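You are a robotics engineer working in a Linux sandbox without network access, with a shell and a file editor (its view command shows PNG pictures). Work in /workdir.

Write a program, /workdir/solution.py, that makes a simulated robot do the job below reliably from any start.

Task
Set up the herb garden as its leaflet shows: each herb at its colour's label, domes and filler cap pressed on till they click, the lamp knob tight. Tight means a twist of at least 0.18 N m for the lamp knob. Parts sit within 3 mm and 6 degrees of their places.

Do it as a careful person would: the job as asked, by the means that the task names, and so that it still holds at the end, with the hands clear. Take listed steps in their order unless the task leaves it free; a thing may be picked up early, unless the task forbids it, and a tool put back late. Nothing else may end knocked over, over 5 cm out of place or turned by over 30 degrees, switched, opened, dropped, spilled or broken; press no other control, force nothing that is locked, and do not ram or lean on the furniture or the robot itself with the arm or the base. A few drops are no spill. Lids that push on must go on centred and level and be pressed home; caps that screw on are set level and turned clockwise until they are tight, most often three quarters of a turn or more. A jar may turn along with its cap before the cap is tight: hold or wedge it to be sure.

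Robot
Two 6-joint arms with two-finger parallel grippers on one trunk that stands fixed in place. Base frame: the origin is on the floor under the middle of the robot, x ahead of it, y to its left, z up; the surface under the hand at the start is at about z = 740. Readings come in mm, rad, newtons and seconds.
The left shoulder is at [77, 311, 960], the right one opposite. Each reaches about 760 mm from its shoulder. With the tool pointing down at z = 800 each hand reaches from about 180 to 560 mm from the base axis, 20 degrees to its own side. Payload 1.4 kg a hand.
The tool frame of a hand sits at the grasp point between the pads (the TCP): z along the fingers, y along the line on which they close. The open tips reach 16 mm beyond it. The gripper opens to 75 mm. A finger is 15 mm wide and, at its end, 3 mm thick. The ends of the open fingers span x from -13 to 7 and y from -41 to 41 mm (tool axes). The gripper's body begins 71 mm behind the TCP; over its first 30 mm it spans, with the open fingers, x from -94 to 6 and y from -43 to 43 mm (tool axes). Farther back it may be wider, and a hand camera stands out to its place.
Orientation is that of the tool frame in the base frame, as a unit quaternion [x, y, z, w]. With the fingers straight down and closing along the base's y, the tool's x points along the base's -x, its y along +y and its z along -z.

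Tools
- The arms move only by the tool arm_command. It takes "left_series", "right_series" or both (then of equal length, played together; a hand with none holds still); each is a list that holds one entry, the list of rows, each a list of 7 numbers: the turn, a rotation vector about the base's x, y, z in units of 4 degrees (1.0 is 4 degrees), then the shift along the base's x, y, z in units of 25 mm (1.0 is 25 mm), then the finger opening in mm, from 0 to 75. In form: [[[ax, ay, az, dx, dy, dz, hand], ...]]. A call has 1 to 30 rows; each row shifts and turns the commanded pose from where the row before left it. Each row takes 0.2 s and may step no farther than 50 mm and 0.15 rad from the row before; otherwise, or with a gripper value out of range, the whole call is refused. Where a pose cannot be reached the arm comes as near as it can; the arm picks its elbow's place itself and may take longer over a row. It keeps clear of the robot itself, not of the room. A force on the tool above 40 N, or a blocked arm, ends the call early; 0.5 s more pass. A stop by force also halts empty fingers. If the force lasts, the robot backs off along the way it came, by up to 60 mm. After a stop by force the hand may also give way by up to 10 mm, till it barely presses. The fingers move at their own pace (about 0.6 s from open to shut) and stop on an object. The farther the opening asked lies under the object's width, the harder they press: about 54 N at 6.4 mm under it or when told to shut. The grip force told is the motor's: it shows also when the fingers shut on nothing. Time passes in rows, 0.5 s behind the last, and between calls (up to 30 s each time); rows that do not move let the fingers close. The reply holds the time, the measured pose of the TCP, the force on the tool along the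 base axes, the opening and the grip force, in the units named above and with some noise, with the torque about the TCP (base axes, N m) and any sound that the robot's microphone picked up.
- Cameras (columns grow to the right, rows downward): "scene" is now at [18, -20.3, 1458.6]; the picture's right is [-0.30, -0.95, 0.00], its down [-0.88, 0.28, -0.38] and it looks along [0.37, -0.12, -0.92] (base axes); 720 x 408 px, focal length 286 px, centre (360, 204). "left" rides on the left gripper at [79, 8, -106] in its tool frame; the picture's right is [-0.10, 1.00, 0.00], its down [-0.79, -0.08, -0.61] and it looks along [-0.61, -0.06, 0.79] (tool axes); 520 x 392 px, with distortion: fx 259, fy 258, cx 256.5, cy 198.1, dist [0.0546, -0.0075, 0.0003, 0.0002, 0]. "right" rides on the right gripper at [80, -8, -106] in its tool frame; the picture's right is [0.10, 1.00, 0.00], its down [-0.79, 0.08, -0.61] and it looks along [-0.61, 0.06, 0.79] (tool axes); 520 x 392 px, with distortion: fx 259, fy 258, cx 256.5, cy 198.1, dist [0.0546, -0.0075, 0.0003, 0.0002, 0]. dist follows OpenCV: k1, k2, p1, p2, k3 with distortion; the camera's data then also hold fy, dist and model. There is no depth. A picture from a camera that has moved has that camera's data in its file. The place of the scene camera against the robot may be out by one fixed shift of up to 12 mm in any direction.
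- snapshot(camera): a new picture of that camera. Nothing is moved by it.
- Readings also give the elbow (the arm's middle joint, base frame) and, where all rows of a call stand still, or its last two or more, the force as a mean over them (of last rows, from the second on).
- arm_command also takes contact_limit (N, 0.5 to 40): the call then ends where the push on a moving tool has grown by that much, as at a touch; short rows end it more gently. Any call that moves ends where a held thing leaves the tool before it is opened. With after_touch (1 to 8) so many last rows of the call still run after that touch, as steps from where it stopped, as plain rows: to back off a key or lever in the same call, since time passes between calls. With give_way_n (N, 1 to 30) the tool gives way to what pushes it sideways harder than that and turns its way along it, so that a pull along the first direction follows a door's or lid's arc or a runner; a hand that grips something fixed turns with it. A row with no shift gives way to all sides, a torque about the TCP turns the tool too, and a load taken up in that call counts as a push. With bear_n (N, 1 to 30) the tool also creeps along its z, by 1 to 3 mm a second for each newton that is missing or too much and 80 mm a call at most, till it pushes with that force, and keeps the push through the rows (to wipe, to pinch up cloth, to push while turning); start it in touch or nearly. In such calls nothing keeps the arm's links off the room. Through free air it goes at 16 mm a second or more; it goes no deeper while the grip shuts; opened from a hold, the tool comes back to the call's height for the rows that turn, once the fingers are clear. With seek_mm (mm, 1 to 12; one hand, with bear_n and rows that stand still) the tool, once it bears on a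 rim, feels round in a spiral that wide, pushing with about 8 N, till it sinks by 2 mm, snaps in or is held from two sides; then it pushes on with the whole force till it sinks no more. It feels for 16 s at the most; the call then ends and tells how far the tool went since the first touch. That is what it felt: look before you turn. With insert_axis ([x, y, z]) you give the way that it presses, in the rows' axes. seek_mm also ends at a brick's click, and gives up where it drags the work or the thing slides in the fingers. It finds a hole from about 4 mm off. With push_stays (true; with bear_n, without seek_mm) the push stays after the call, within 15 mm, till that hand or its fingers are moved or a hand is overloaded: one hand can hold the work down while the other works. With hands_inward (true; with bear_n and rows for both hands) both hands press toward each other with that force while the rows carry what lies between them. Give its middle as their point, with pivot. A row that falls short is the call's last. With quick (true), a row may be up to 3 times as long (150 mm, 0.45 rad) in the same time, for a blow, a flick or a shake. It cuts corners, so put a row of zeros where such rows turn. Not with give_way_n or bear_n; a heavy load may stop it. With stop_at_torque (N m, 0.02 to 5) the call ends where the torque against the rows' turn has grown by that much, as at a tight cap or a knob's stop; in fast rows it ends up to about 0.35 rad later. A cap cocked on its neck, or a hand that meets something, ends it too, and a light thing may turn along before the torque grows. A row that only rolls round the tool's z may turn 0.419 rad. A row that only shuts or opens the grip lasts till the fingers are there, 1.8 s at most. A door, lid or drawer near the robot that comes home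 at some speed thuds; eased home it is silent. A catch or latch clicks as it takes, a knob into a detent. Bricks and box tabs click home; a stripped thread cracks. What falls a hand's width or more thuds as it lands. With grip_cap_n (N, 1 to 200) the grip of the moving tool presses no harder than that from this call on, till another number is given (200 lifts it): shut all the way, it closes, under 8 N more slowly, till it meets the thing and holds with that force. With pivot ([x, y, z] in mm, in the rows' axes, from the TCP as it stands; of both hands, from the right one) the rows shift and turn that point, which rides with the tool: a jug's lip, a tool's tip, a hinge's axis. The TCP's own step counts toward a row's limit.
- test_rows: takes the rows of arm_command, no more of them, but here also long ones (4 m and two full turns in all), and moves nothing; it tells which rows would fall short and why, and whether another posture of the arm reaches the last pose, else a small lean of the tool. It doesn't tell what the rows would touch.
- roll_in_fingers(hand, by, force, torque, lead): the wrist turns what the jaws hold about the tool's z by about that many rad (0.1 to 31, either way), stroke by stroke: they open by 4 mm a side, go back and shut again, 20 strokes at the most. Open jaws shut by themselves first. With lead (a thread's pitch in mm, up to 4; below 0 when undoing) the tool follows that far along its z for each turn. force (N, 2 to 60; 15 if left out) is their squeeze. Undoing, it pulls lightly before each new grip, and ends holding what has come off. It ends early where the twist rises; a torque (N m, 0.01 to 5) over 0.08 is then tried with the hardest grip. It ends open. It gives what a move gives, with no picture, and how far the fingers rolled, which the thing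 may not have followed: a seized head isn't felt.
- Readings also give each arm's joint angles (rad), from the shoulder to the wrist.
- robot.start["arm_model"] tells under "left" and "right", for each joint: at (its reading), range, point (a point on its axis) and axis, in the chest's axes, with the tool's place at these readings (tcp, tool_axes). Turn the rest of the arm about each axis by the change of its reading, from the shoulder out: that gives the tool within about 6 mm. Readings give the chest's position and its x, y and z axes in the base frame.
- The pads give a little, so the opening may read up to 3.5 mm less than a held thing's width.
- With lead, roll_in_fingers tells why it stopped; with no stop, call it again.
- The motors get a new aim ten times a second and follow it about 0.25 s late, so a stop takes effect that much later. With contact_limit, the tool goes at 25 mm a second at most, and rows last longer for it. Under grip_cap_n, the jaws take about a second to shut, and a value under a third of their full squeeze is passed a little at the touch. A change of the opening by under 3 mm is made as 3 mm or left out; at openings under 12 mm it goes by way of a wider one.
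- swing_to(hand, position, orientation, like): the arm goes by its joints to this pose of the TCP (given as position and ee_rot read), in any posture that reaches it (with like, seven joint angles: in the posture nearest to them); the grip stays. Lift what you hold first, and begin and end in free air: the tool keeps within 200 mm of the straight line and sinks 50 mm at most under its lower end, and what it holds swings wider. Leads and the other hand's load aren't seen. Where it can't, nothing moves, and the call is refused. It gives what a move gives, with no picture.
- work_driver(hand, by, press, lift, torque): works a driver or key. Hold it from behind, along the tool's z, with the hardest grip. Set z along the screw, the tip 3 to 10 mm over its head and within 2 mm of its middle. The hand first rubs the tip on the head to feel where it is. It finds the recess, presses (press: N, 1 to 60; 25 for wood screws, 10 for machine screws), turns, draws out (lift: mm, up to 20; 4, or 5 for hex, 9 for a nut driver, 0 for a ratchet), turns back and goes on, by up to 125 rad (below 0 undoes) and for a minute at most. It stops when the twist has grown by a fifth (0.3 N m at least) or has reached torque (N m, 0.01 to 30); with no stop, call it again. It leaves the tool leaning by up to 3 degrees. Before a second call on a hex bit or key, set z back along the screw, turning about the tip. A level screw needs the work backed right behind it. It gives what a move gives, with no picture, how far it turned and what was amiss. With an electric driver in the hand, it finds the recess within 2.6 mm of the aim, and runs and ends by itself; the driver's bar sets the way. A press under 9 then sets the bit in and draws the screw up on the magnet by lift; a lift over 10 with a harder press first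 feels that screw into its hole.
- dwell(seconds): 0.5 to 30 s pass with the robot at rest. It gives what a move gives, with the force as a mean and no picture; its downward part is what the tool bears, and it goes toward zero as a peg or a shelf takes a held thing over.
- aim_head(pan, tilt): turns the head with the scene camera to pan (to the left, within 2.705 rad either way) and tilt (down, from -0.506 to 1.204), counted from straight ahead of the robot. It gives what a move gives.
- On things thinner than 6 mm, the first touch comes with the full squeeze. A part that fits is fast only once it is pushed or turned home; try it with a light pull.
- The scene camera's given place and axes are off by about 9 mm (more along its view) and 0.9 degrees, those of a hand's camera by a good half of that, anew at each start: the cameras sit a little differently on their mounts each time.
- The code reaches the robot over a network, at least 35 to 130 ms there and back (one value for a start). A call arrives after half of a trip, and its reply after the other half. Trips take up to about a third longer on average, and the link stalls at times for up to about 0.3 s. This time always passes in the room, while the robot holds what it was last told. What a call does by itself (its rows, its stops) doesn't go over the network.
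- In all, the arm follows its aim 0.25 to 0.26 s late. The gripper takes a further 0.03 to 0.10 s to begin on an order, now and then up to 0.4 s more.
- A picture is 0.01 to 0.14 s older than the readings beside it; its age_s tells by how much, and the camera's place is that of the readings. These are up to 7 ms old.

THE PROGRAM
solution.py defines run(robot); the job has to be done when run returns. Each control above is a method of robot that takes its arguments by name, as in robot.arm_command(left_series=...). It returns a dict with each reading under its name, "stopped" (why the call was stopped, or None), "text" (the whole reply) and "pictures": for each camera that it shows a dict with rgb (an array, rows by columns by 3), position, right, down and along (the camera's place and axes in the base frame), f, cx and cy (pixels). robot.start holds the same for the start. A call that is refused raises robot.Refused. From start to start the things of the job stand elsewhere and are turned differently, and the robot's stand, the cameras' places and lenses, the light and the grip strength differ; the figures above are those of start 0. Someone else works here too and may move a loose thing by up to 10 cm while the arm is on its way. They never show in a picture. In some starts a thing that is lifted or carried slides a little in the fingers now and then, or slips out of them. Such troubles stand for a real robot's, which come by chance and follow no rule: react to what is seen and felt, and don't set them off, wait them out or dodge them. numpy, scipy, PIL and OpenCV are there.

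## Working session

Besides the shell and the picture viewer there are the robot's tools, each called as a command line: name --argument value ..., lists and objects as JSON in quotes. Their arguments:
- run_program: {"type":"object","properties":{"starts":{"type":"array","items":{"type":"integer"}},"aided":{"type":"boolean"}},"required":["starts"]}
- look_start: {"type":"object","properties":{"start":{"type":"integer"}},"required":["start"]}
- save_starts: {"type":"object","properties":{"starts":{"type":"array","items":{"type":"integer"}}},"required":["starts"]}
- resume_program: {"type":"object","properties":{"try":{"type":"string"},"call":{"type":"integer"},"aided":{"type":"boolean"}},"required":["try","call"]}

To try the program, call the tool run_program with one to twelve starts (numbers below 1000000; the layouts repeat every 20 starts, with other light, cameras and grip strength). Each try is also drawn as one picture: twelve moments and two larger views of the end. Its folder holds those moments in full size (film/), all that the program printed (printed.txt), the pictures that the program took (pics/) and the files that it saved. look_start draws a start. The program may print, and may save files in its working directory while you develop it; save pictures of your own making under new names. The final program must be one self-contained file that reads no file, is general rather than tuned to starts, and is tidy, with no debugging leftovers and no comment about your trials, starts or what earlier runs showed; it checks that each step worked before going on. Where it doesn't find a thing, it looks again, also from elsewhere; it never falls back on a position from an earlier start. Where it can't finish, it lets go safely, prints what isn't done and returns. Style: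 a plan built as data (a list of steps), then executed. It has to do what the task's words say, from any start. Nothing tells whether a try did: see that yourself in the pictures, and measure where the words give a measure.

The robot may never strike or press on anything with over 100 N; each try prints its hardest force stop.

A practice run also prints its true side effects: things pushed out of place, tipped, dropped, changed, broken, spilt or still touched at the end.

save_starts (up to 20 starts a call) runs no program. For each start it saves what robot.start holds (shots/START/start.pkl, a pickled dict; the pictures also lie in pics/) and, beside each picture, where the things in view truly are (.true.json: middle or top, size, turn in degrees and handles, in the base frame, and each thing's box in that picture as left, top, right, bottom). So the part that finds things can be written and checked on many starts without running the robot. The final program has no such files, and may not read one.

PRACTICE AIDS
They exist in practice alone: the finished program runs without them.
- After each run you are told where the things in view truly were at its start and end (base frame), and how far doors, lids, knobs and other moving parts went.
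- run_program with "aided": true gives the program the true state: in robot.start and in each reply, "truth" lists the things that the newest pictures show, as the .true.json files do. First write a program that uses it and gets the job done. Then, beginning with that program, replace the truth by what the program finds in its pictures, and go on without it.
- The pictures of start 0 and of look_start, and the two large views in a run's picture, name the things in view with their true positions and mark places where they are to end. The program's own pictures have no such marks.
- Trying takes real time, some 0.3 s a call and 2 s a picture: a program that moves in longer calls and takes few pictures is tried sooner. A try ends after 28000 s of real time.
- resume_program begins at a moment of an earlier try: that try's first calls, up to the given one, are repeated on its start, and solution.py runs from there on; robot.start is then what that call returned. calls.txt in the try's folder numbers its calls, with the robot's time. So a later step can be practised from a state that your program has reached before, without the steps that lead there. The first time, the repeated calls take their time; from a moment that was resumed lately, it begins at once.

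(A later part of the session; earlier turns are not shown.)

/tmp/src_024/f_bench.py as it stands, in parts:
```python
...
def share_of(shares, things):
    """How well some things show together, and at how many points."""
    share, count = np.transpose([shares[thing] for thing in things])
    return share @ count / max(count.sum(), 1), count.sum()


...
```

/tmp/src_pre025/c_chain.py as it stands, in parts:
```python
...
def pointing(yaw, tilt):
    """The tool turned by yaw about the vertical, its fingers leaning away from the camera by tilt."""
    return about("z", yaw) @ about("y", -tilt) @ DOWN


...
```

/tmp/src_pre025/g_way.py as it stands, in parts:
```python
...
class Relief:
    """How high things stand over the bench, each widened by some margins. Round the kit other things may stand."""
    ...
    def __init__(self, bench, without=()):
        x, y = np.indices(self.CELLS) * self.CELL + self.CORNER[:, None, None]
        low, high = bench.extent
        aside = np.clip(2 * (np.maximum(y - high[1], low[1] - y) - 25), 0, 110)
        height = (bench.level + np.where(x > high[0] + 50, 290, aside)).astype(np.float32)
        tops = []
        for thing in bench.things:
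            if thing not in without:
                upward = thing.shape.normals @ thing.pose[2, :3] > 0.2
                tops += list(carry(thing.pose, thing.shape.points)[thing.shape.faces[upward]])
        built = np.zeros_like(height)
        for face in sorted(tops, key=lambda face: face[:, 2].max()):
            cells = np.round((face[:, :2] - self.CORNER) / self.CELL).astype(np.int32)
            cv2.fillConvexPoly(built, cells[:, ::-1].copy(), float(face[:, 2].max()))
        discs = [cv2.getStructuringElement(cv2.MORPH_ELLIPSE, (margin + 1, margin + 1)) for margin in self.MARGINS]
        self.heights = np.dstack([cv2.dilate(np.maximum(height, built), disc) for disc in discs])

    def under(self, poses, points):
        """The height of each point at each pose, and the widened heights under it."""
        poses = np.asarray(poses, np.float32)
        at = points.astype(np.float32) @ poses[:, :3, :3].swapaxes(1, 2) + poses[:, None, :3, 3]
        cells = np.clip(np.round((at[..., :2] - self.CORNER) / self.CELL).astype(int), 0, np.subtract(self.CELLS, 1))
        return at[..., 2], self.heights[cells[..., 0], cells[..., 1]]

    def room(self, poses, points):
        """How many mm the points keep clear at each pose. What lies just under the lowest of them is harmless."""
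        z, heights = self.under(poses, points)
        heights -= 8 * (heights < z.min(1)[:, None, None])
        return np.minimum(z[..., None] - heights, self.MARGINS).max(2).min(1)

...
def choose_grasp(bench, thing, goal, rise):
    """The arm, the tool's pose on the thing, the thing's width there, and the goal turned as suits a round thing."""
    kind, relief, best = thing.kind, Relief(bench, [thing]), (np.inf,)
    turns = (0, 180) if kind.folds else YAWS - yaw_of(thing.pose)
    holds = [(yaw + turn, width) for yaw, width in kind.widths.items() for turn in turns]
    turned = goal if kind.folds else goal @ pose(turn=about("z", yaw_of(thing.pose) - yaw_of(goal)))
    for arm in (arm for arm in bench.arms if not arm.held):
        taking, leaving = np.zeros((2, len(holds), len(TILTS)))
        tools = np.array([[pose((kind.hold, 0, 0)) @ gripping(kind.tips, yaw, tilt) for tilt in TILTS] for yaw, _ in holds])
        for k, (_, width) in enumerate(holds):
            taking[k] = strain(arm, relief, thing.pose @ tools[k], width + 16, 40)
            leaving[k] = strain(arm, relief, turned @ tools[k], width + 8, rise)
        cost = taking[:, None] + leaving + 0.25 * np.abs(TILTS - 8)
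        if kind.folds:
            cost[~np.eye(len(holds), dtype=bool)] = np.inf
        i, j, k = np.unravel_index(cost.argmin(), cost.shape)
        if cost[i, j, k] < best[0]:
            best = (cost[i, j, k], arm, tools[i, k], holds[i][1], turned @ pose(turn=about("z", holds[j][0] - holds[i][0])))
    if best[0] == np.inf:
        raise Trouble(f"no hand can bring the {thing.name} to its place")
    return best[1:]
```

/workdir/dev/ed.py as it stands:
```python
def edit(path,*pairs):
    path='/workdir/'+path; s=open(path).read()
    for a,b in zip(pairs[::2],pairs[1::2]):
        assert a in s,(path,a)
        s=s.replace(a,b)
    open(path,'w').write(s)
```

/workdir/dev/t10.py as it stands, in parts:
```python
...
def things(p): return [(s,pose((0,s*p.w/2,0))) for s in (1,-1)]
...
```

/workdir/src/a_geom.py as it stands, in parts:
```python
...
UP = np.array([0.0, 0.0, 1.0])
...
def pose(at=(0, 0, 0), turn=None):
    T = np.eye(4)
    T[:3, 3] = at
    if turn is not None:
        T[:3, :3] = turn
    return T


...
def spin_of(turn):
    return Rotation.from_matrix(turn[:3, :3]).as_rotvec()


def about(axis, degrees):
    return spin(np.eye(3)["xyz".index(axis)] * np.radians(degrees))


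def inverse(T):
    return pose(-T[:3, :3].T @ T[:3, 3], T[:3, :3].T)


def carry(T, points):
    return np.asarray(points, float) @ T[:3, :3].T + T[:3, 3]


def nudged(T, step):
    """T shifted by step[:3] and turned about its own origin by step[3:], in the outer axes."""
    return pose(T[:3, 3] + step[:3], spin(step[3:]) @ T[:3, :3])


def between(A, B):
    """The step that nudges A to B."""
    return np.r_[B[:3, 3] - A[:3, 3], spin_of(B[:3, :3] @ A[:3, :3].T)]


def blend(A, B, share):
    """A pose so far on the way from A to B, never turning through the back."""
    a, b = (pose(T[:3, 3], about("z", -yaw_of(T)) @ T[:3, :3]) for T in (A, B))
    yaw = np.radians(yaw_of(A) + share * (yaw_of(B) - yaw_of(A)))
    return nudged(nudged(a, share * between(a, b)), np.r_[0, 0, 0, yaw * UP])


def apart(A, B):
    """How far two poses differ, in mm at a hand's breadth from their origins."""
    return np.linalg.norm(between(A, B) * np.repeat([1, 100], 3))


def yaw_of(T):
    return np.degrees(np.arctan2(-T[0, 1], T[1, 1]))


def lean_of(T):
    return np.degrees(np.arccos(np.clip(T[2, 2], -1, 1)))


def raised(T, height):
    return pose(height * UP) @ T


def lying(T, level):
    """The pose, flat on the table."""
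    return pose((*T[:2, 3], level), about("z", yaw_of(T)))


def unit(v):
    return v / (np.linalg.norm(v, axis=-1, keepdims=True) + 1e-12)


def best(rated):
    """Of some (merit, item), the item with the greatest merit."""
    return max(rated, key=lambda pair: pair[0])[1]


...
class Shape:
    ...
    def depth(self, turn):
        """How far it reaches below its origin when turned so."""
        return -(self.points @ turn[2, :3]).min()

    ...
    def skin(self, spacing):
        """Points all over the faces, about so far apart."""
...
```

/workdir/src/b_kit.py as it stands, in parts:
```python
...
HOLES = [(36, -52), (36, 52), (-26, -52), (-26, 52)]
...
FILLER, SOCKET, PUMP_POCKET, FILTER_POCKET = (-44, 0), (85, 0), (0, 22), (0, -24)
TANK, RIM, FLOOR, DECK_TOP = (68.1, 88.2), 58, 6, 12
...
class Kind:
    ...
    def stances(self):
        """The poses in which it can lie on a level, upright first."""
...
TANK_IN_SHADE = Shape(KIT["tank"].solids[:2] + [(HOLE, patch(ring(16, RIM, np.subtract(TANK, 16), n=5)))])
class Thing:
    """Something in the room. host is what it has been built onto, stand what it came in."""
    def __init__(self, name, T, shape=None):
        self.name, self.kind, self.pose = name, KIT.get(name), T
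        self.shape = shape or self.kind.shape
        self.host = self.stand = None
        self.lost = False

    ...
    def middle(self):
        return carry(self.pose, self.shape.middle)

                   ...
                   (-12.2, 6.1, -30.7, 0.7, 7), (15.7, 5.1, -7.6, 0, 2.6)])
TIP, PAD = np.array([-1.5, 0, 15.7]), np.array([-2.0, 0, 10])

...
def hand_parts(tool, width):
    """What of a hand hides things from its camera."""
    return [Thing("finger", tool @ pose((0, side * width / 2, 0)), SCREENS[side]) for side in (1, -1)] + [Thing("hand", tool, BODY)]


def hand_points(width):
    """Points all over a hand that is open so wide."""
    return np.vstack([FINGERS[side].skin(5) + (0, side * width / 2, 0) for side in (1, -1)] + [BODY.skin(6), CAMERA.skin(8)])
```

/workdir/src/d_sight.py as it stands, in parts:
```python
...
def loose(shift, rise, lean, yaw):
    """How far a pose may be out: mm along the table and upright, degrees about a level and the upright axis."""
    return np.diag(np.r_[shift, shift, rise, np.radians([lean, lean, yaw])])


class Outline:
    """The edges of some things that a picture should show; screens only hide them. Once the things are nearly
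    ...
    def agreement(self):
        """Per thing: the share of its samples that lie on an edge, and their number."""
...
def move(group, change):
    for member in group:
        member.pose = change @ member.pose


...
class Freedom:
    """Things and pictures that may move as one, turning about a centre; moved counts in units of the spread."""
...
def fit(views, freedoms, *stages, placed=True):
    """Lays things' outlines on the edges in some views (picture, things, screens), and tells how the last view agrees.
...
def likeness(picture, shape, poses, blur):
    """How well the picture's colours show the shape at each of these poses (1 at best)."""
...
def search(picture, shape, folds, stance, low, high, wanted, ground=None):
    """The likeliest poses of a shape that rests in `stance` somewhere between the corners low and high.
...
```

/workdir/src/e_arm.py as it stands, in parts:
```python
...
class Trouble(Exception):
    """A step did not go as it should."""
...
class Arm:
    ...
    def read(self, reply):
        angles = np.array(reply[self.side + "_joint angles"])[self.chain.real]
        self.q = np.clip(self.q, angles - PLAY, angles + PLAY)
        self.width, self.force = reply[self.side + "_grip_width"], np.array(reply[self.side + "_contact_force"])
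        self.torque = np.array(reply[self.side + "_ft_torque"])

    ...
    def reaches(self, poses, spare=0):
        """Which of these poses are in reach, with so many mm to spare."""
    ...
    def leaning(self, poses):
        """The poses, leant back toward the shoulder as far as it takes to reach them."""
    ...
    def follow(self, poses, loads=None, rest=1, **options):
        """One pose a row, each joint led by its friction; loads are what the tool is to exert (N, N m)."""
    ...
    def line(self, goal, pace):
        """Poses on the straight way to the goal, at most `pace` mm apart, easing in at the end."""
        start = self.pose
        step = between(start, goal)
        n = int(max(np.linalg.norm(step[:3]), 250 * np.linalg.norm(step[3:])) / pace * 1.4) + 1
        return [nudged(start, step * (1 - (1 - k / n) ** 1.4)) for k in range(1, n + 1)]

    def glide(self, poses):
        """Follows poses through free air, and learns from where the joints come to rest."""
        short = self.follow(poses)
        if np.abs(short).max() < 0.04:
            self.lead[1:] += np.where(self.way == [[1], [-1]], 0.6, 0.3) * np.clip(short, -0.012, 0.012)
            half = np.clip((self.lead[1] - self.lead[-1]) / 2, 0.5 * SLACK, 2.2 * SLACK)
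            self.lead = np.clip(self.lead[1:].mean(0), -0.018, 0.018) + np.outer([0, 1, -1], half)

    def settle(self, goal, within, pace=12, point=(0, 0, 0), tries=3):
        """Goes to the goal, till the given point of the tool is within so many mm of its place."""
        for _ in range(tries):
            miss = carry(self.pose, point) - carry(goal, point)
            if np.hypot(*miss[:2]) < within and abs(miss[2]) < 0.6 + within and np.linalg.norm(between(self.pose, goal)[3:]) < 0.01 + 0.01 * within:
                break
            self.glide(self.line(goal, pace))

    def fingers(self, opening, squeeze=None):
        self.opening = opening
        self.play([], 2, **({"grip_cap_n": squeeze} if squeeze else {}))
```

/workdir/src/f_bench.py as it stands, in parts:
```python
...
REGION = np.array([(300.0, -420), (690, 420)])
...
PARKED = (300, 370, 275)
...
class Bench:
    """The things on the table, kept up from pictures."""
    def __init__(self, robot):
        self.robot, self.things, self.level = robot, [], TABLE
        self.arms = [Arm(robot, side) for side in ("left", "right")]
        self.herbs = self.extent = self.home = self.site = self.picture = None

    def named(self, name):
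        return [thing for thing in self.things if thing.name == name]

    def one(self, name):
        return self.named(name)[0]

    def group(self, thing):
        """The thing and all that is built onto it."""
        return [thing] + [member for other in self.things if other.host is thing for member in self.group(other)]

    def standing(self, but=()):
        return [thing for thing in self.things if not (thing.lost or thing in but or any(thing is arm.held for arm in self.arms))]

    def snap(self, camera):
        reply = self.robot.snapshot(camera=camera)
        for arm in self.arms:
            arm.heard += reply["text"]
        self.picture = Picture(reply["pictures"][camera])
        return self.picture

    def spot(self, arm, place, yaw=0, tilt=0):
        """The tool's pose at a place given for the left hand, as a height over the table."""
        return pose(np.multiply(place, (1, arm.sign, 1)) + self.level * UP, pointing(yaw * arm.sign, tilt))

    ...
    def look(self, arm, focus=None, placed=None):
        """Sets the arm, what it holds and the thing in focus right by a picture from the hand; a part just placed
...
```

```bash
cd /workdir/src; python3 - <<'E'
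s=open('g_way.py').read()
head=s[:s.index('    def room(self')].replace('            if thing not in without:','            if not (thing.lost or thing in without):')
open('g_way.py','w').write(head+'''    def room(self, poses, points, landing):
        """How many mm the points keep clear at each pose. What lies just under the landing ones is harmless."""
        rooms = []
        for some in np.array_split(poses, len(poses) * len(points) // 10 ** 6 + 1):
            z, heights = self.under(some, points)
            heights -= 8 * ((heights < z.min(1)[:, None, None]) & np.reshape(landing, (-1, 1)))
            rooms.append(np.minimum(z[..., None] - heights, self.MARGINS).max(2).min(1))
        return np.concatenate(rooms)

    def lift(self, poses, points):
        """How much higher each pose has to be to keep well clear."""
        z, heights = self.under(poses, points)
        return np.maximum((heights[..., -1] - z).max(1) + self.MARGINS[-1], 0)

    def ground(self, poses, shape):
        """How much higher than on the mat a shape comes to rest at each pose."""
        z, heights = self.under(poses, shape.middle + 0.8 * (shape.skin(shape.radius / 3) - shape.middle))
        return (heights[..., 0] - z).max(1) + z.min(1) - self.heights.min()


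def travel(bench, arm, goal):
    """Up, over all that is in the way, and to the goal or as low over it as keeps well clear."""
    points = hand_points(max(arm.width, arm.opening))
    if arm.held:
        points = np.r_[points, carry(arm.grasp, arm.held.shape.skin(8))]
    start, relief = arm.pose, Relief(bench, [arm.held])
    step = between(start, goal)
    shares = np.linspace(0, 1, int(max(np.linalg.norm(step[:2]), 200 * np.linalg.norm(step[3:])) / 10) + 2)
    way = [blend(start, goal, share) for share in shares]
    z = np.array([T[2, 3] for T in way])
    safe = maximum_filter1d(z + relief.lift(way, points) - step[2] * shares, 5) + step[2] * shares
    safe = np.minimum(np.maximum.accumulate(safe), np.maximum.accumulate(safe[::-1])[::-1])
    corners = [start] + [raised(T, height) for T, height in zip(way, safe - z)]
    steps = np.array([between(a, b) for a, b in zip(corners, corners[1:])])
    length = np.r_[0, np.cumsum(np.linalg.norm(steps * [1, 1, 1.5, 250, 250, 250], axis=1) + 1e-6)]
    n = int(length[-1] / (20 if arm.held else 28) * 1.25) + 2
    time = np.arange(1, n + 1) / n
    marks = np.interp(length[-1] * (time - 0.1 * np.sin(2 * np.pi * time)), length, np.arange(len(length)) - 1e-9)
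    arm.glide(arm.leaning([nudged(corners[int(mark)], steps[int(mark)] * (mark - int(mark))) for mark in marks]))


def park(bench, arm):
    if np.linalg.norm(between(arm.pose, bench.spot(arm, PARKED))[:3]) > 60:
        travel(bench, arm, bench.spot(arm, PARKED))


def only(bench, arm):
    """Gets the other hand out of the way."""
    for other in bench.idle():
        if other is not arm:
            park(bench, other)


# ---------------------------------------------------------------- choosing grasps and places

TILTS, YAWS = np.arange(0, 46, 3), np.arange(-90, 91, 15)


@dataclasses.dataclass
class Grasp:
    """An arm, its tool's pose on a thing, the thing's width there, and the pose to which the arm can bring it."""
    arm: Arm
    tool: np.ndarray
    width: float
    goal: np.ndarray = None


def lowest_tip(turn):
    return min(TIPS, key=lambda corner: corner @ turn[2, :3])


def gripping(tips, yaw, tilt):
    """The tool in a part's frame: the pads on its upright axis, the fingertips down to that height."""
    turn = pointing(yaw, tilt)
    return pose([*-(turn @ PAD)[:2], tips - turn[2] @ lowest_tip(turn)], turn)


def strain(arm, relief, tools, width, lift):
    """What speaks against each of these poses: being out of reach, or close to things."""
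    tools, points = np.array(tools), hand_points(width)
    cost, good = np.full(len(tools), np.inf), arm.reaches(tools, 12) & arm.reaches(raised(tools, lift), 6)
    if good.any():
        room = relief.room(tools[good], points, points[:, 2] > -25)
        facing = np.degrees(np.arctan2(*(tools[good, :2, 3] - arm.chain.points[0, :2]).T[::-1]))
        twist = np.abs((np.array([yaw_of(T) for T in tools[good]]) - facing / 2 + 180) % 360 - 180)
        cost[good] = np.where(room > 1, 60 / np.maximum(room, 1) + 0.04 * twist, np.inf)
    return cost


def choose_grasp(bench, thing, goal, rise):
    """The best grasp to bring an upright thing to its goal, which is turned to suit if the thing is round; or None."""
    kind, relief, rated = thing.kind, Relief(bench, [thing]), [(-np.inf, None)]
    turns = (0, 180) if kind.folds else YAWS - yaw_of(thing.pose)
    holds = [(yaw + turn, width) for yaw, width in kind.widths.items() for turn in turns]
    tools = np.array([[pose((kind.hold, 0, 0)) @ gripping(kind.tips, yaw, tilt) for tilt in TILTS] for yaw, _ in holds])
    if kind.folds != 1:
        turn = yaw_of(inverse(goal) @ thing.pose)
        goal = goal @ pose(turn=about("z", 180 * round(turn / 180) if kind.folds else turn))
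    for arm in bench.idle():
        taking, leaving = np.zeros((2, len(holds), len(TILTS)))
        for k, (_, width) in enumerate(holds):
            taking[k] = strain(arm, relief, thing.pose @ tools[k], width + 16, 40)
            leaving[k] = strain(arm, relief, goal @ tools[k], width + 8, rise)
        cost = taking[:, None] + leaving + 0.25 * np.abs(TILTS - 8)
        for i, j, k in np.argwhere(cost < np.inf):
            turn = holds[j][0] - holds[i][0]
            if not kind.folds or turn % (360 / kind.folds) == 0:
                rated.append((-cost[i, j, k], Grasp(arm, tools[i, k], holds[i][1], goal @ pose(turn=about("z", turn)))))
    return best(rated)


def any_grasps(bench, relief, thing, T, steepest=180):
    """(cost, grasp) for the ways to take a thing that lies anyhow at T, the tool tilted on it by so much at most."""
    kind, found = thing.kind, []
    turns = (0, 180) if kind.folds else np.degrees(np.arctan2(T[2, 1], T[2, 0])) + np.arange(0, 360, 30)
    at, floor = carry(T, (kind.hold, 0, min(kind.tips + 7, kind.height - 4))), T[2, 3] - thing.shape.depth(T) + 3
    for (yaw, width), arm in itertools.product(kind.widths.items(), bench.idle()):
        axes = [T[:3, :3] @ pointing(yaw + turn, tilt) for turn in turns for tilt in range(-steepest, steepest + 1, 5)]
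        tools = [pose(at - R @ PAD, R) for R in axes if R[2, 2] < -0.45 and abs(R[2, 1]) < 0.26]
        tools = [raised(tool, max(floor - carry(tool, lowest_tip(tool))[2], 0)) for tool in tools]
        for cost, tool in zip(strain(arm, relief, tools, width + 16, 40) if tools else (), tools):
            found += [(cost + 10 * (1 + tool[2, 2]), Grasp(arm, inverse(T) @ tool, width))] * int(cost < np.inf)
    return sorted(found, key=lambda pair: pair[0])


def free_places(bench, relief, thing, grasp, tipped=0):
    """(cost, pose) for the places where a thing so held can be left, tipped by so much about the line of the grip."""
    turn = about("y", tipped) @ about("z", -yaw_of(grasp.tool))
    if (turn @ grasp.tool[:3, 2])[2] > -0.3:
        return []
    if thing.name == "mast" and abs(tipped) < 20:
        places, costs = thing.stand.pose @ [pose(turn=about("z", yaw)) for yaw in (0, 180)], 0
    else:
        low, high = bench.extent
        draws = bench.chance.uniform([*low, 0], [*high, 24], (600, 3))
        places = np.array([pose((x, y, bench.level + thing.shape.depth(turn)), about("z", 15 * int(k)) @ turn) for x, y, k in draws])
        places = np.r_[places, [lying(thing.taken_at, bench.level)]] if tipped == 0 else places
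        plans = (places[:, :2, :3] @ thing.shape.points.T + places[:, :2, 3:]).swapaxes(1, 2)
        room = relief.room(raised(places, 8), thing.shape.skin(8), True) * np.all((plans > low - 5) & (plans < high + 5), (1, 2))
        places, costs = places[room > 3], 60 / room[room > 3]
    costs = costs + strain(grasp.arm, relief, places @ grasp.tool, grasp.width + 11, 30) if len(places) else ()
    return sorted((pair for pair in zip(costs, places) if pair[0] < np.inf), key=lambda pair: pair[0])


def choose_turn(bench, thing):
    """The best grasp to set a thing that lies badly upright, else on its side where it can be set upright next."""
    relief, thing.taken_at = Relief(bench, [thing]), thing.pose
    grasps = any_grasps(bench, relief, thing, thing.pose)
    for tips in ((0, 7, -7), (85, -85, 100, -100, 180)):
        rated = []
        for (cost, grasp), tipped in itertools.product(grasps, tips):
            for more, place in free_places(bench, relief, thing, grasp, tipped)[:6] if len(rated) < 60 else ():
                ahead = [0] if abs(tipped) < 20 else [after for after, _ in any_grasps(bench, relief, thing, place, 55)] + [40]
                rated.append((-cost - more - 0.4 * abs(tipped) - ahead[0], dataclasses.replace(grasp, goal=place)))
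        if rated:
            return best(rated)
    raise Trouble(f"no hand can take the {thing.name} where it lies")
''')
E
cat > h_skills.py <<'E'
from g_way import *

# ---------------------------------------------------------------- handling parts

DRAG = 3.0                                                # N that it takes to slide the empty tank
PECKS = np.array([(0, 0), (1, 0), (-1, 0), (0, 1), (0, -1), (2, 0), (-2, 0), (1, 1), (-1, -1), (1, -1), (-1, 1), (3, 0), (-3, 0)]) * (1.7, 1.2)
TIGHT = 0.3                                               # N m, well over what is asked: the reading is rough


def downward(forces):
    return np.outer(forces, [0, 0, -1, 0, 0, 0])


def behold(bench, arm, thing):
    """Looks at a thing, which has to be there."""
    share, count = share_of(bench.look(arm, thing), bench.group(thing))
    if share < 0.3 and count > 30 * bool(arm.held or thing.host) - 1:
        thing.lost = not thing.host and bool(thing.kind.count)
        raise Trouble(f"the {thing.name} is not where it was")


def servo(bench, arm, goal, focus, within, point=TIP, looks=3):
    """Moves and looks by turns till that point of the tool is at its place; goal() follows what is seen."""
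    for _ in range(looks):
        was = focus.pose
        arm.settle(goal(), within, point=point, tries=2)
        bench.look(arm, focus)
        if apart(was, focus.pose) > 10:
            raise Trouble(f"the {focus.name} has moved")
        miss = carry(arm.pose, point) - carry(goal(), point)
        if np.hypot(*miss[:2]) < within + 0.3 and abs(miss[2]) < 1 + within:
            break
    if np.linalg.norm(miss) > within + 7:
        raise Trouble(f"the {arm.side} hand does not get to the {focus.name}")


def take(bench, thing, choose, lift=24, blind=False):
    """Picks a thing up by the grasp that choose() gives, and chooses anew if the thing has moved meanwhile."""
    kind = thing.kind
    for _ in range(4):
        grasp, planned = choose(), thing.pose
        if not grasp:
            raise Trouble(f"no hand can bring the {thing.name} to its place")
        arm, tool = grasp.arm, grasp.tool
        only(bench, arm)
        arm.opening = grasp.width + 16
        over = carry(planned, thing.shape.points)[:, 2].max() - carry(planned @ tool, TIP)[2] + 10
        back = pose(over * UP if over < 70 else about("z", yaw_of(planned @ tool)) @ (-45, 0, 10))
        travel(bench, arm, back @ planned @ tool)
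        bench.look(arm) if blind else behold(bench, arm, thing)
        if apart(planned, thing.pose) < 15:
            break
    arm.settle(back @ thing.pose @ tool, 2.5, tries=2)
    servo(bench, arm, lambda: thing.pose @ tool, thing, 1.2)
    arm.fingers(0, kind.squeeze)
    if abs(arm.width - grasp.width) > 4.5:
        thing.lost = True
        raise Trouble(f"the fingers missed the {thing.name}")
    for focus in (thing, None):
        closing = arm.pose[:3, 1]
        thing.pose = pose(closing * (closing @ carry(arm.pose, PAD) - closing @ carry(thing.pose, (kind.hold, 0, kind.tips)))) @ thing.pose
        if focus:
            bench.look(arm, focus)
    arm.held, arm.grasp, thing.taken_at = thing, inverse(arm.pose) @ thing.pose, thing.pose
    bench.hush()
    arm.glide(arm.line(raised(arm.pose, lift), 6))
    return grasp


def let_go(arm):
    """Opens the fingers a little and draws them up."""
    arm.held = None
    arm.fingers(min(arm.width + 11, 75))
    arm.glide(arm.leaning(arm.line(raised(arm.pose, 25), 8)))


def put_down(bench, arm, place):
    """Sets the held part on the mat, or into its stand."""
    part = arm.held
    if part.stand and np.allclose(place[:3, 3], part.stand.pose[:3, 3], atol=5):
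        insert(bench, arm, part.stand, pose(turn=(inverse(part.stand.pose) @ place)[:3, :3]), part.stand.kind.height, 0.6, 3)
    else:
        travel(bench, arm, raised(place, 12) @ inverse(arm.grasp))
        for height in (4, 4, -1.5):
            bench.look(arm)
            arm.follow(arm.line(raised(place, height) @ inverse(arm.grasp), 4))
    part.lost = not part.upright
    part.pose = part.pose if part.lost else lying(part.pose, bench.level)
    let_go(arm)
    if not part.lost:
        behold(bench, arm, part)


def insert(bench, arm, host, seat, depth, within, push):
    """Brings the held part into its seat on the host, which it enters from so many mm above."""
    part = arm.held

    def goal(height, aside=(0, 0)):
        return pose(about("z", yaw_of(arm.pose)) @ (*aside, height)) @ host.pose @ seat @ inverse(arm.grasp)

    def height():
        return part.pose[2, 3] - (host.pose @ seat)[2, 3]

    for _ in range(3):
        was = host.pose
        travel(bench, arm, goal(depth + 12))
        behold(bench, arm, host)
        if apart(was, host.pose) < 15:
            break
    for aside in PECKS:
        servo(bench, arm, lambda: goal(depth + 3, aside), host, within, arm.grasp[:3, 3])
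        arm.follow(arm.line(goal(max(depth - 6, -1), aside), 3))
        bench.look(arm, host)
        if height() < depth - 3:
            break
        arm.glide(arm.line(goal(depth + 3, aside), 4))
    else:
        raise Trouble(f"the {part.name} does not go in")
    for load in (load for load in (0, 3, 6, 9, 13, 18, 24) if load <= push):
        if height() < 1.2:
            break
        way = arm.line(goal(-1.5), 5)
        arm.follow(way + way[-1:], downward([0] * len(way) + [load]))
        bench.look(arm, host)
    arm.follow([raised(arm.pose, -0.5)] * 2)


def press(bench, arm, part, host, force):
    """Presses on a part with the shut fingertips, harder and harder, till it clicks or the force is reached."""
    top = part.pose @ pose(part.kind.height * UP)
    turn = arm.leaning([pose(top[:3, 3] + 50 * UP, pointing(np.clip(yaw_of(arm.pose), -45, 45), 6))])[0][:3, :3]
    top = inverse(host.pose) @ top

    def goal(height):
        return pose((host.pose @ top)[:3, 3] + height * UP - turn @ lowest_tip(turn), turn)

    only(bench, arm)
    travel(bench, arm, goal(14))
    arm.fingers(0, 10)
    servo(bench, arm, lambda: goal(6), host, 1.2)
    arm.follow(arm.line(goal(-1), 3), rest=0)
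    load = 0
    with contextlib.suppress(Stopped):
        while load < force and not bench.clicked() and (arm.pose - goal(0))[2, 3] > -5:
            load += 4
            arm.follow([goal(-2)] * 2, downward([load - 2, load]))
            print("   pressed", load, arm.force, between(goal(0), arm.pose)[:3], bench.clicked())
        arm.follow([goal(-2)] * 3, downward(load * np.array([0.6, 0.3, 0])), rest=0)
    arm.follow(arm.leaning([goal(5), goal(15), goal(25)]))


def draw_tank(bench, goal):
    """Draws the empty tank over the mat by its front wall."""
    tank = bench.one("tank")
    arm = take(bench, tank, lambda: choose_grasp(bench, tank, goal, 30), lift=2).arm
    tool = inverse(arm.grasp)
    for _ in range(7):
        step = between(tank.pose, goal)
        if np.hypot(*step[:2]) < 7:
            break
        way = arm.line(raised(nudged(goal, -step * [1, 1, 0, 0, 0, 1] * max(0, 1 - 70 / np.hypot(*step[:2]))), 2) @ tool, 10)
        arm.follow(way, [np.r_[DRAG * unit(step[:2]), 0, 0, 0, 0]] * len(way))
        bench.look(arm)
    arm.follow(arm.line(lying(tank.pose, bench.level) @ inverse(arm.grasp), 4))
    tank.pose = lying(tank.pose, bench.level)
    let_go(arm)
    behold(bench, arm, tank)
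    park(bench, arm)


def push_tank(bench, goal):
    """Pushes the tank away over the mat, with the back of an open finger flat on its front wall."""
    tank = bench.one("tank")
    arm = bench.nearest(tank.middle)
    turn = about("y", -9) @ pointing(-90 * arm.sign, 0)
    tool = pose((-TANK[0], 0, 50) - turn @ (-8, 42.5 * arm.sign, 0), turn)
    only(bench, arm)
    arm.opening, load = 75, 2.5 * DRAG
    travel(bench, arm, tank.pose @ pose((-25, 0, 0)) @ tool)
    bench.look(arm, tank)
    servo(bench, arm, lambda: tank.pose @ pose((-6, 0, 0)) @ tool, tank, 1.5)
    for _ in range(16):
        step = between(tank.pose, goal) * [1, 1, 0, 0, 0, 1]
        left = step[:3] @ tank.pose[:3, 0]
        if left < 5:
            break
        aim = nudged(tank.pose, step * min(0.5, 30 / left))
        way = arm.line(aim @ tool, 5)
        arm.follow(way, [np.r_[load * tank.pose[:3, 0], 0, 0, 0]] * len(way))
        short = (aim @ tool - arm.pose)[:3, 3] @ tank.pose[:3, 0]
        load = np.clip(load + 0.1 * short, 0, 12)
        move(bench.group(tank), aim @ pose((-short, 0, 0)) @ inverse(tank.pose))
        if share_of(bench.look(arm, tank), bench.group(tank))[0] < 0.4:
            break
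        print("   pushed", round(left), round(short), round(load, 1), between(tank.pose, goal) * np.repeat([1, 57.3], 3))
    arm.follow(arm.line(tank.pose @ pose((-30, 0, 0)) @ tool, 6))
    bench.look(arm, tank)
    park(bench, arm)


def screw(bench, knob):
    """Turns the knob clockwise, stroke by stroke, till two strokes in a row end at the torque."""
    lamp, yaws, tilt = knob.host, np.arange(120, -121, -6), 30

    def hold(yaw):
        axis = knob.pose @ pose(turn=about("z", -yaw_of(knob.pose)))
        return axis @ gripping(knob.kind.tips, yaw, tilt)

    arm, yaws = max(((arm, yaws[arm.reaches([hold(yaw) for yaw in yaws], 16)]) for arm in bench.arms), key=lambda pair: len(pair[1]))
    if len(yaws) < 6:
        raise Trouble("the knob is out of reach")
    only(bench, arm)
    arm.opening, stops = 42, 0
    travel(bench, arm, raised(hold(yaws[0]), 25))
    bench.look(arm, lamp)
    for stroke in range(60):
        servo(bench, arm, lambda: hold(yaws[0]), lamp, 2, PAD, 2)
        arm.fingers(0, knob.kind.squeeze)
        if abs(arm.width - knob.kind.widths[0]) > 4.5:
            knob.host, knob.lost = None, True
            raise Trouble("the fingers missed the knob")
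        try:
            arm.follow([hold(yaw) for yaw in yaws[1:]], downward(np.linspace(1.5, 0, len(yaws) - 1)), stop_at_torque=TIGHT)
            stops = 0
        except Stopped:
            stops += 1
        print("   stroke", stroke, stops, yaws[0], round(yaw_of(arm.pose)), arm.force, 100 * arm.torque, arm.width, "knob", (inverse(lamp.pose) @ knob.pose)[:3, 3], "lamp", np.degrees(spin_of(lamp.pose)))
        arm.fingers(42)
        if stops or stroke % 3 == 2:
            bench.look(arm, lamp, knob)
        if stops == 2:
            return arm.glide(arm.leaning(arm.line(raised(arm.pose, 35), 8)))
        arm.glide([hold(yaw) for yaw in np.linspace(yaw_of(arm.pose), yaws[0], len(yaws) * 2 // 3)])
    raise Trouble("the knob does not get tight")
E
cat > h_trouble.py <<'E'
from h_skills import *

# ---------------------------------------------------------------- after a trouble


def glance(bench, place, height, aside):
    """A view from so high over a place, turned aside from the arm's own direction: the picture, and what hides things."""
    arm = bench.nearest(place)
    only(bench, arm)
    arm.opening = 75
    yaw = aside + np.degrees(np.arctan2(*(place[:2] - arm.chain.points[0, :2])[::-1]))
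    travel(bench, arm, pose(place + height * UP, pointing(yaw, 0)))
    bench.look(arm)
    return bench.picture, bench.standing() + hand_parts(arm.pose, arm.width)


def rate(thing, T, views, spread):
    """(merit, pose) of a guess at a thing's pose, once it is fitted to some views."""
    guess = Thing(thing.name, T, thing.shape)
    views = [(picture, [guess], screens) for picture, screens in views]
    fit(views, [Freedom([guess], spread)], (5, 4, 3), (3, 2), placed=False)
    merits = []
    for view in views:
        share, count = Outline(*view, True).agreement()[guess]
        merits.append(share * count / (count + 6) + 0.6 * max(likeness(view[0], guess.shape, guess.pose[None], 0)[0], 0.3))
    return np.mean(merits), guess.pose


def guesses(bench, thing, view, place, reach, likely=()):
    """The best (merit, pose) that a view offers for a thing, within reach of a place or at one of the likely poses."""
    relief, poses = Relief(bench), list(likely)
    for stance in thing.kind.stances():
        folds = thing.kind.folds if abs(stance[2, 2]) > 0.9 else 1
        found = search(view[0], thing.shape, folds, raised(stance, bench.level), *np.clip(place[:2] + [[-reach], [reach]], *REGION),
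                       1, lambda T: relief.ground(T, thing.shape))
        poses += [T for score, T in found[:3] if score > 0.2]
    rated = [rate(thing, T, [view], loose(3, 1, 2, 6)) for T in poses]
    twins = [other.middle for other in bench.standing() if other.name == thing.name]
    rated = [(merit, T) for merit, T in rated if all(np.linalg.norm(carry(T, thing.shape.middle) - at) > 15 for at in twins)]
    return sorted(rated, key=lambda pair: -pair[0])[:5]


def seek(bench, thing, likely=()):
    """Looks for a lost thing, from where it was last outward, and makes sure of it from a second side."""
    likely = [thing.pose, *likely] + ([thing.stand.pose] if thing.stand else [])
    last = np.r_[np.clip(thing.middle[:2], *bench.extent), bench.level + 30]
    places = [np.array((x, y, last[2])) for x in np.linspace(*bench.extent[:, 0], 5)[1::2] for y in np.linspace(*bench.extent[:, 1], 9)[1::2]]
    places = [last] + sorted(places, key=lambda place: np.linalg.norm(place - last))
    for k, place in enumerate(places[:1] + places + places[1:]):
        aside = 30 * (-1) ** (k + k // (len(places) + 1))
        view = glance(bench, place, 120, aside)
        rated = guesses(bench, thing, view, place, 150, likely)
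        print("  glance", place, [round(float(merit), 2) for merit, _ in rated])
        if rated and rated[0][0] > 0.75:
            place = carry(rated[0][1], thing.shape.middle)
            second = glance(bench, place, 85, -aside)
            rated += guesses(bench, thing, second, place, 25)
            merit, T = max((rate(thing, T, [view, second], loose(4, 4, 6, 8)) for _, T in rated), key=lambda pair: pair[0])
            print("  second", round(merit, 2), T[:3, 3], round(lean_of(T)))
            if merit > 0.85:
                thing.pose, thing.lost = T, False
                if lean_of(T) < 8 and abs(T[2, 3] - bench.level) < 4:
                    thing.pose = lying(T, bench.level)
                return True
    return False


def rid(bench, arm):
    """Leaves what the arm holds on a free place; failing that, on whatever is under it."""
    thing = arm.held
    if thing.name == "tank":
        thing.pose = lying(thing.pose, bench.level)
        return let_go(arm)
    relief, grasp = Relief(bench, [thing]), Grasp(arm, inverse(arm.grasp), arm.width)
    for tipped in (0, 85, -85, 180):
        for _, place in free_places(bench, relief, thing, grasp, tipped):
            return put_down(bench, arm, place)
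    drop = thing.pose[2, 3] - thing.shape.depth(thing.pose) - bench.level - relief.ground([thing.pose], thing.shape)[0]
    arm.follow(arm.line(raised(arm.pose, -max(drop, 0)), 6))
    thing.lost = True
    let_go(arm)


def recover(bench, keep=None, likely=()):
    """Frees the hands of all but the thing to keep, and finds what is lost."""
    for arm in bench.arms:
        if arm.held and arm.held is not keep:
            rid(bench, arm)
        if not arm.held and arm.opening == 0:
            let_go(arm)
    for thing in bench.things:
        if thing.lost and not seek(bench, thing, likely):
            if not (thing.shape.clear and likely):
                raise Trouble(f"the {thing.name} is not to be found")
            thing.pose, thing.lost = likely[0], False      # clear plastic doesn't show on the deck: it is felt for


def fetch(bench, thing, goal, rise):
    """Picks a thing up to bring it to the goal, after setting it upright and within reach if need be."""
    for _ in range(5):
        if thing.upright and choose_grasp(bench, thing, goal, rise):
            break
        grasp = take(bench, thing, lambda: choose_turn(bench, thing))
        put_down(bench, grasp.arm, grasp.goal)
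        recover(bench)
    return take(bench, thing, lambda: thing.upright and choose_grasp(bench, thing, goal, rise))
E
cat > i_job.py <<'E'
from h_trouble import *

# ---------------------------------------------------------------- the job

BEHIND = pose((178, 0, 0))                                # where the deck waits, from the tank


@dataclasses.dataclass
class Joint:
    """How a part goes onto its host. It enters `depth` mm above its seat, aimed to `within` mm, and may be pushed in
    with `push` N while it is held. rest is where it settles under its own weight, if that differs from the seat."""
    part: str
    seat: np.ndarray
    depth: float
    within: float
    push: float = 6
    clicks: bool = False
    host: str = "tank"
    rest: np.ndarray = None


def hold_deck(bench):
    """The arm that holds the deck, which it picks up if need be."""
    deck = bench.one("deck")
    recover(bench, deck)
    holders = [arm for arm in bench.arms if arm.held is deck]
    return holders[0] if holders else fetch(bench, deck, raised(bench.site @ BEHIND, RIM), 0).arm


def lift_deck(bench):
    arm = hold_deck(bench)
    travel(bench, arm, raised(pose((0, arm.sign * 215, 0)) @ bench.site, 25) @ inverse(arm.grasp))


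def bring_tank(bench):
    """Changes the tank's place for the deck's, where both hands reach all of it."""
    recover(bench, bench.one("deck"))
    if apart(bench.one("tank").pose, bench.site) > 15:
        draw_tank(bench, bench.site)
    if apart(bench.one("tank").pose, bench.site) > 20:
        raise Trouble("the tank has not come near enough")


def leave_deck(bench):
    put_down(bench, hold_deck(bench), bench.one("tank").pose @ BEHIND)


def return_tank(bench):
    recover(bench)
    push_tank(bench, bench.home)
    if apart(bench.one("tank").pose, bench.home) > 30:
        raise Trouble("the tank is not back in its place")


def rests_at(part, T):
    miss = inverse(T) @ part.pose
    turned = abs(np.sin(np.radians(yaw_of(miss) * part.kind.folds / 2)))
    return np.linalg.norm(miss[:3, 3]) < 3.5 and lean_of(miss) < 6 and turned < 0.1


def fit_in(bench, part, host, joint):
    """Fetches a part, puts it into its seat and sees that it rests there. Tells which arm did it."""
    grasp = fetch(bench, part, host.pose @ joint.seat, joint.depth + 15)
    arm, turn = grasp.arm, pose(turn=about("z", yaw_of(inverse(host.pose @ joint.seat) @ grasp.goal)))
    if part.name == "deck":
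        host.shape = TANK_IN_SHADE
    insert(bench, arm, host, joint.seat @ turn, joint.depth, joint.within, joint.push)
    left_at, rest = part.pose, (joint.seat if joint.rest is None else joint.rest) @ turn
    part.pose = host.pose @ rest
    let_go(arm)
    share, count = bench.look(arm, host, part)[part]
    print(" placed", part.name, round(share, 2), count, between(host.pose @ rest, part.pose) * np.repeat([1, 57.3], 3))
    if not part.shape.clear and count > 20 and (share < 0.55 or not rests_at(part, host.pose @ rest)):
        part.pose, part.lost = left_at, True
        raise Trouble(f"the {part.name} is not in its place")
    return arm


def build(bench, joint):
    """Builds one part on, unless it is on already."""
    host, rest = bench.one(joint.host), joint.seat if joint.rest is None else joint.rest
    name = bench.herbs[HOLES.index(tuple(rest[:2, 3]))] if joint.part == "plug" else joint.part
    if any(thing.host and rests_at(thing, host.pose @ rest) for thing in bench.named(name)):
        return
    recover(bench, likely=[host.pose @ T for T in [rest] + [pose((*hole, rest[2, 3])) for hole in HOLES]])
    part = min((thing for thing in bench.named(name) if not thing.host), key=lambda thing: np.linalg.norm(between(thing.pose, host.pose @ rest)[:2]))
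    arm = bench.nearest(part.middle) if rests_at(part, host.pose @ rest) else fit_in(bench, part, host, joint)
    if name == "deck":
        move(bench.group(host), lying(part.pose, bench.level) @ inverse(host.pose))
    part.pose = host.pose @ rest @ pose(turn=about("z", 0 if part.kind.folds else yaw_of(inverse(host.pose) @ part.pose)))
    part.host = host
    try:
        for force in (24, 36):
            if joint.clicks and not bench.clicked():
                press(bench, arm, part, host, force)
    finally:
        part.host = None if joint.clicks and not bench.clicked() else host
    if not part.host:
        rid(bench, take(bench, part, lambda: choose_grasp(bench, part, part.pose, 30), blind=True).arm)
        raise Trouble(f"the {name} does not click")


def tighten(bench, joint):
    build(bench, joint)
    recover(bench)
    screw(bench, bench.one(joint.part))


def clear_hands(bench):
    for arm in bench.arms:
        if arm.held:
            rid(bench, arm)
        if arm.opening == 0:
            let_go(arm)
        park(bench, arm)


KNOB = Joint("knob", pose((85.8, 0, 24.4), about("y", 2.3)), 8, 0.5, push=3, host="lamp")
PLAN = [
    ("find the parts", Bench.survey),
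    ("lift the deck aside", lift_deck),
    ("draw the tank within reach", bring_tank),
    ("leave the deck behind the tank", leave_deck),
    ("filter into the tank", build, Joint("filter", pose((*FILTER_POCKET, FLOOR)), 11.7, 0.6, push=24)),
    ("pump into the tank", build, Joint("pump", pose((*PUMP_POCKET, FLOOR)), 10, 0.6, push=13)),
    ("deck onto the tank", build, Joint("deck", pose((0, 0, 51)), 7, 0.6)),
    ("filler cap pressed on", build, Joint("cap", pose((*FILLER, 55)), 8, 0.5, push=0, clicks=True)),
    *[("basket into the deck", build, Joint("basket", pose((*hole, 25)), 38, 1.5)) for hole in HOLES],
    *[("herb at its label", build, Joint("plug", pose((*hole, 28.7)), 44, 1.2, push=3)) for hole in HOLES],
    *[("dome pressed on", build, Joint("dome", pose((*hole, 65.8)), 7, 0.6, push=0, clicks=True)) for hole in HOLES],
    ("mast into its socket", build, Joint("mast", pose((*SOCKET, 12)), 44, 0.5, push=24)),
    ("lamp onto the mast", build, Joint("lamp", pose((0, 0, 147.6)), 18, 0.5, rest=pose((-1.3, 0, 143.2), about("y", -3.3)))),
    ("knob onto its screw", build, KNOB),
    ("knob tight", tighten, KNOB),
    ("garden back to the tank's place", return_tank),
]


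def attempt(bench, words, action, *arguments):
    """Does one step; after a trouble the step begins again from how things then stand."""
    for _ in range(6):
        try:
            action(bench, *arguments)
            return True
        except (Trouble, bench.robot.Refused) as trouble:
            print(f"{words}: {trouble}")
    return False


def run(robot):
    bench = Bench(robot)
    undone = [step[0] for step in itertools.dropwhile(lambda step: attempt(bench, *step), PLAN)]
    if not attempt(bench, "hands clear", clear_hands):
        undone.append("hands clear")
    print("not done: " + "; ".join(undone) if undone else "the herb garden is set up")
E
cd ../dev; python3 - <<'E'
from ed import edit
edit('src/b_kit.py','''TIP, PAD = np.array([-1.5, 0, 15.7]), np.array([-2.0, 0, 10])''','''TIP, PAD, TIPS = np.array([-1.5, 0, 15.7]), np.array([-2.0, 0, 10]), np.array([(5.1, 0, 15.7), (-7.6, 0, 15.7)])''',
'''        self.host = self.stand = None
        self.lost = False''','''        self.host = self.stand = None
        self.lost, self.taken_at = False, T''')
edit('src/f_bench.py','''self.picture = None
''','''self.picture = None
        self.chance = np.random.default_rng(0)
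''','''    def snap(self, camera):''','''    def idle(self):
        return [arm for arm in self.arms if not arm.held]

    def nearest(self, place):
        return min(self.idle(), key=lambda arm: abs(place[1] - arm.chain.points[0, 1]))

    def hush(self):
        for arm in self.arms:
            arm.heard = ""

    def clicked(self):
        return any("snap" in arm.heard for arm in self.arms)

    def snap(self, camera):''')
E
grep -h SOUND ../runs/024_start{1,17,19}/log.txt | cut -d' ' -f5- | cut -c1-160 | sed -E 's/[0-9.]+/N/g' | sort | uniq -c; grep -n "snap" ../runs/024_start1/calls.txt | head -2
```

```text
     11 heard: snap
4:4 5.6 s snapshot
7:7 22.1 s snapshot
```

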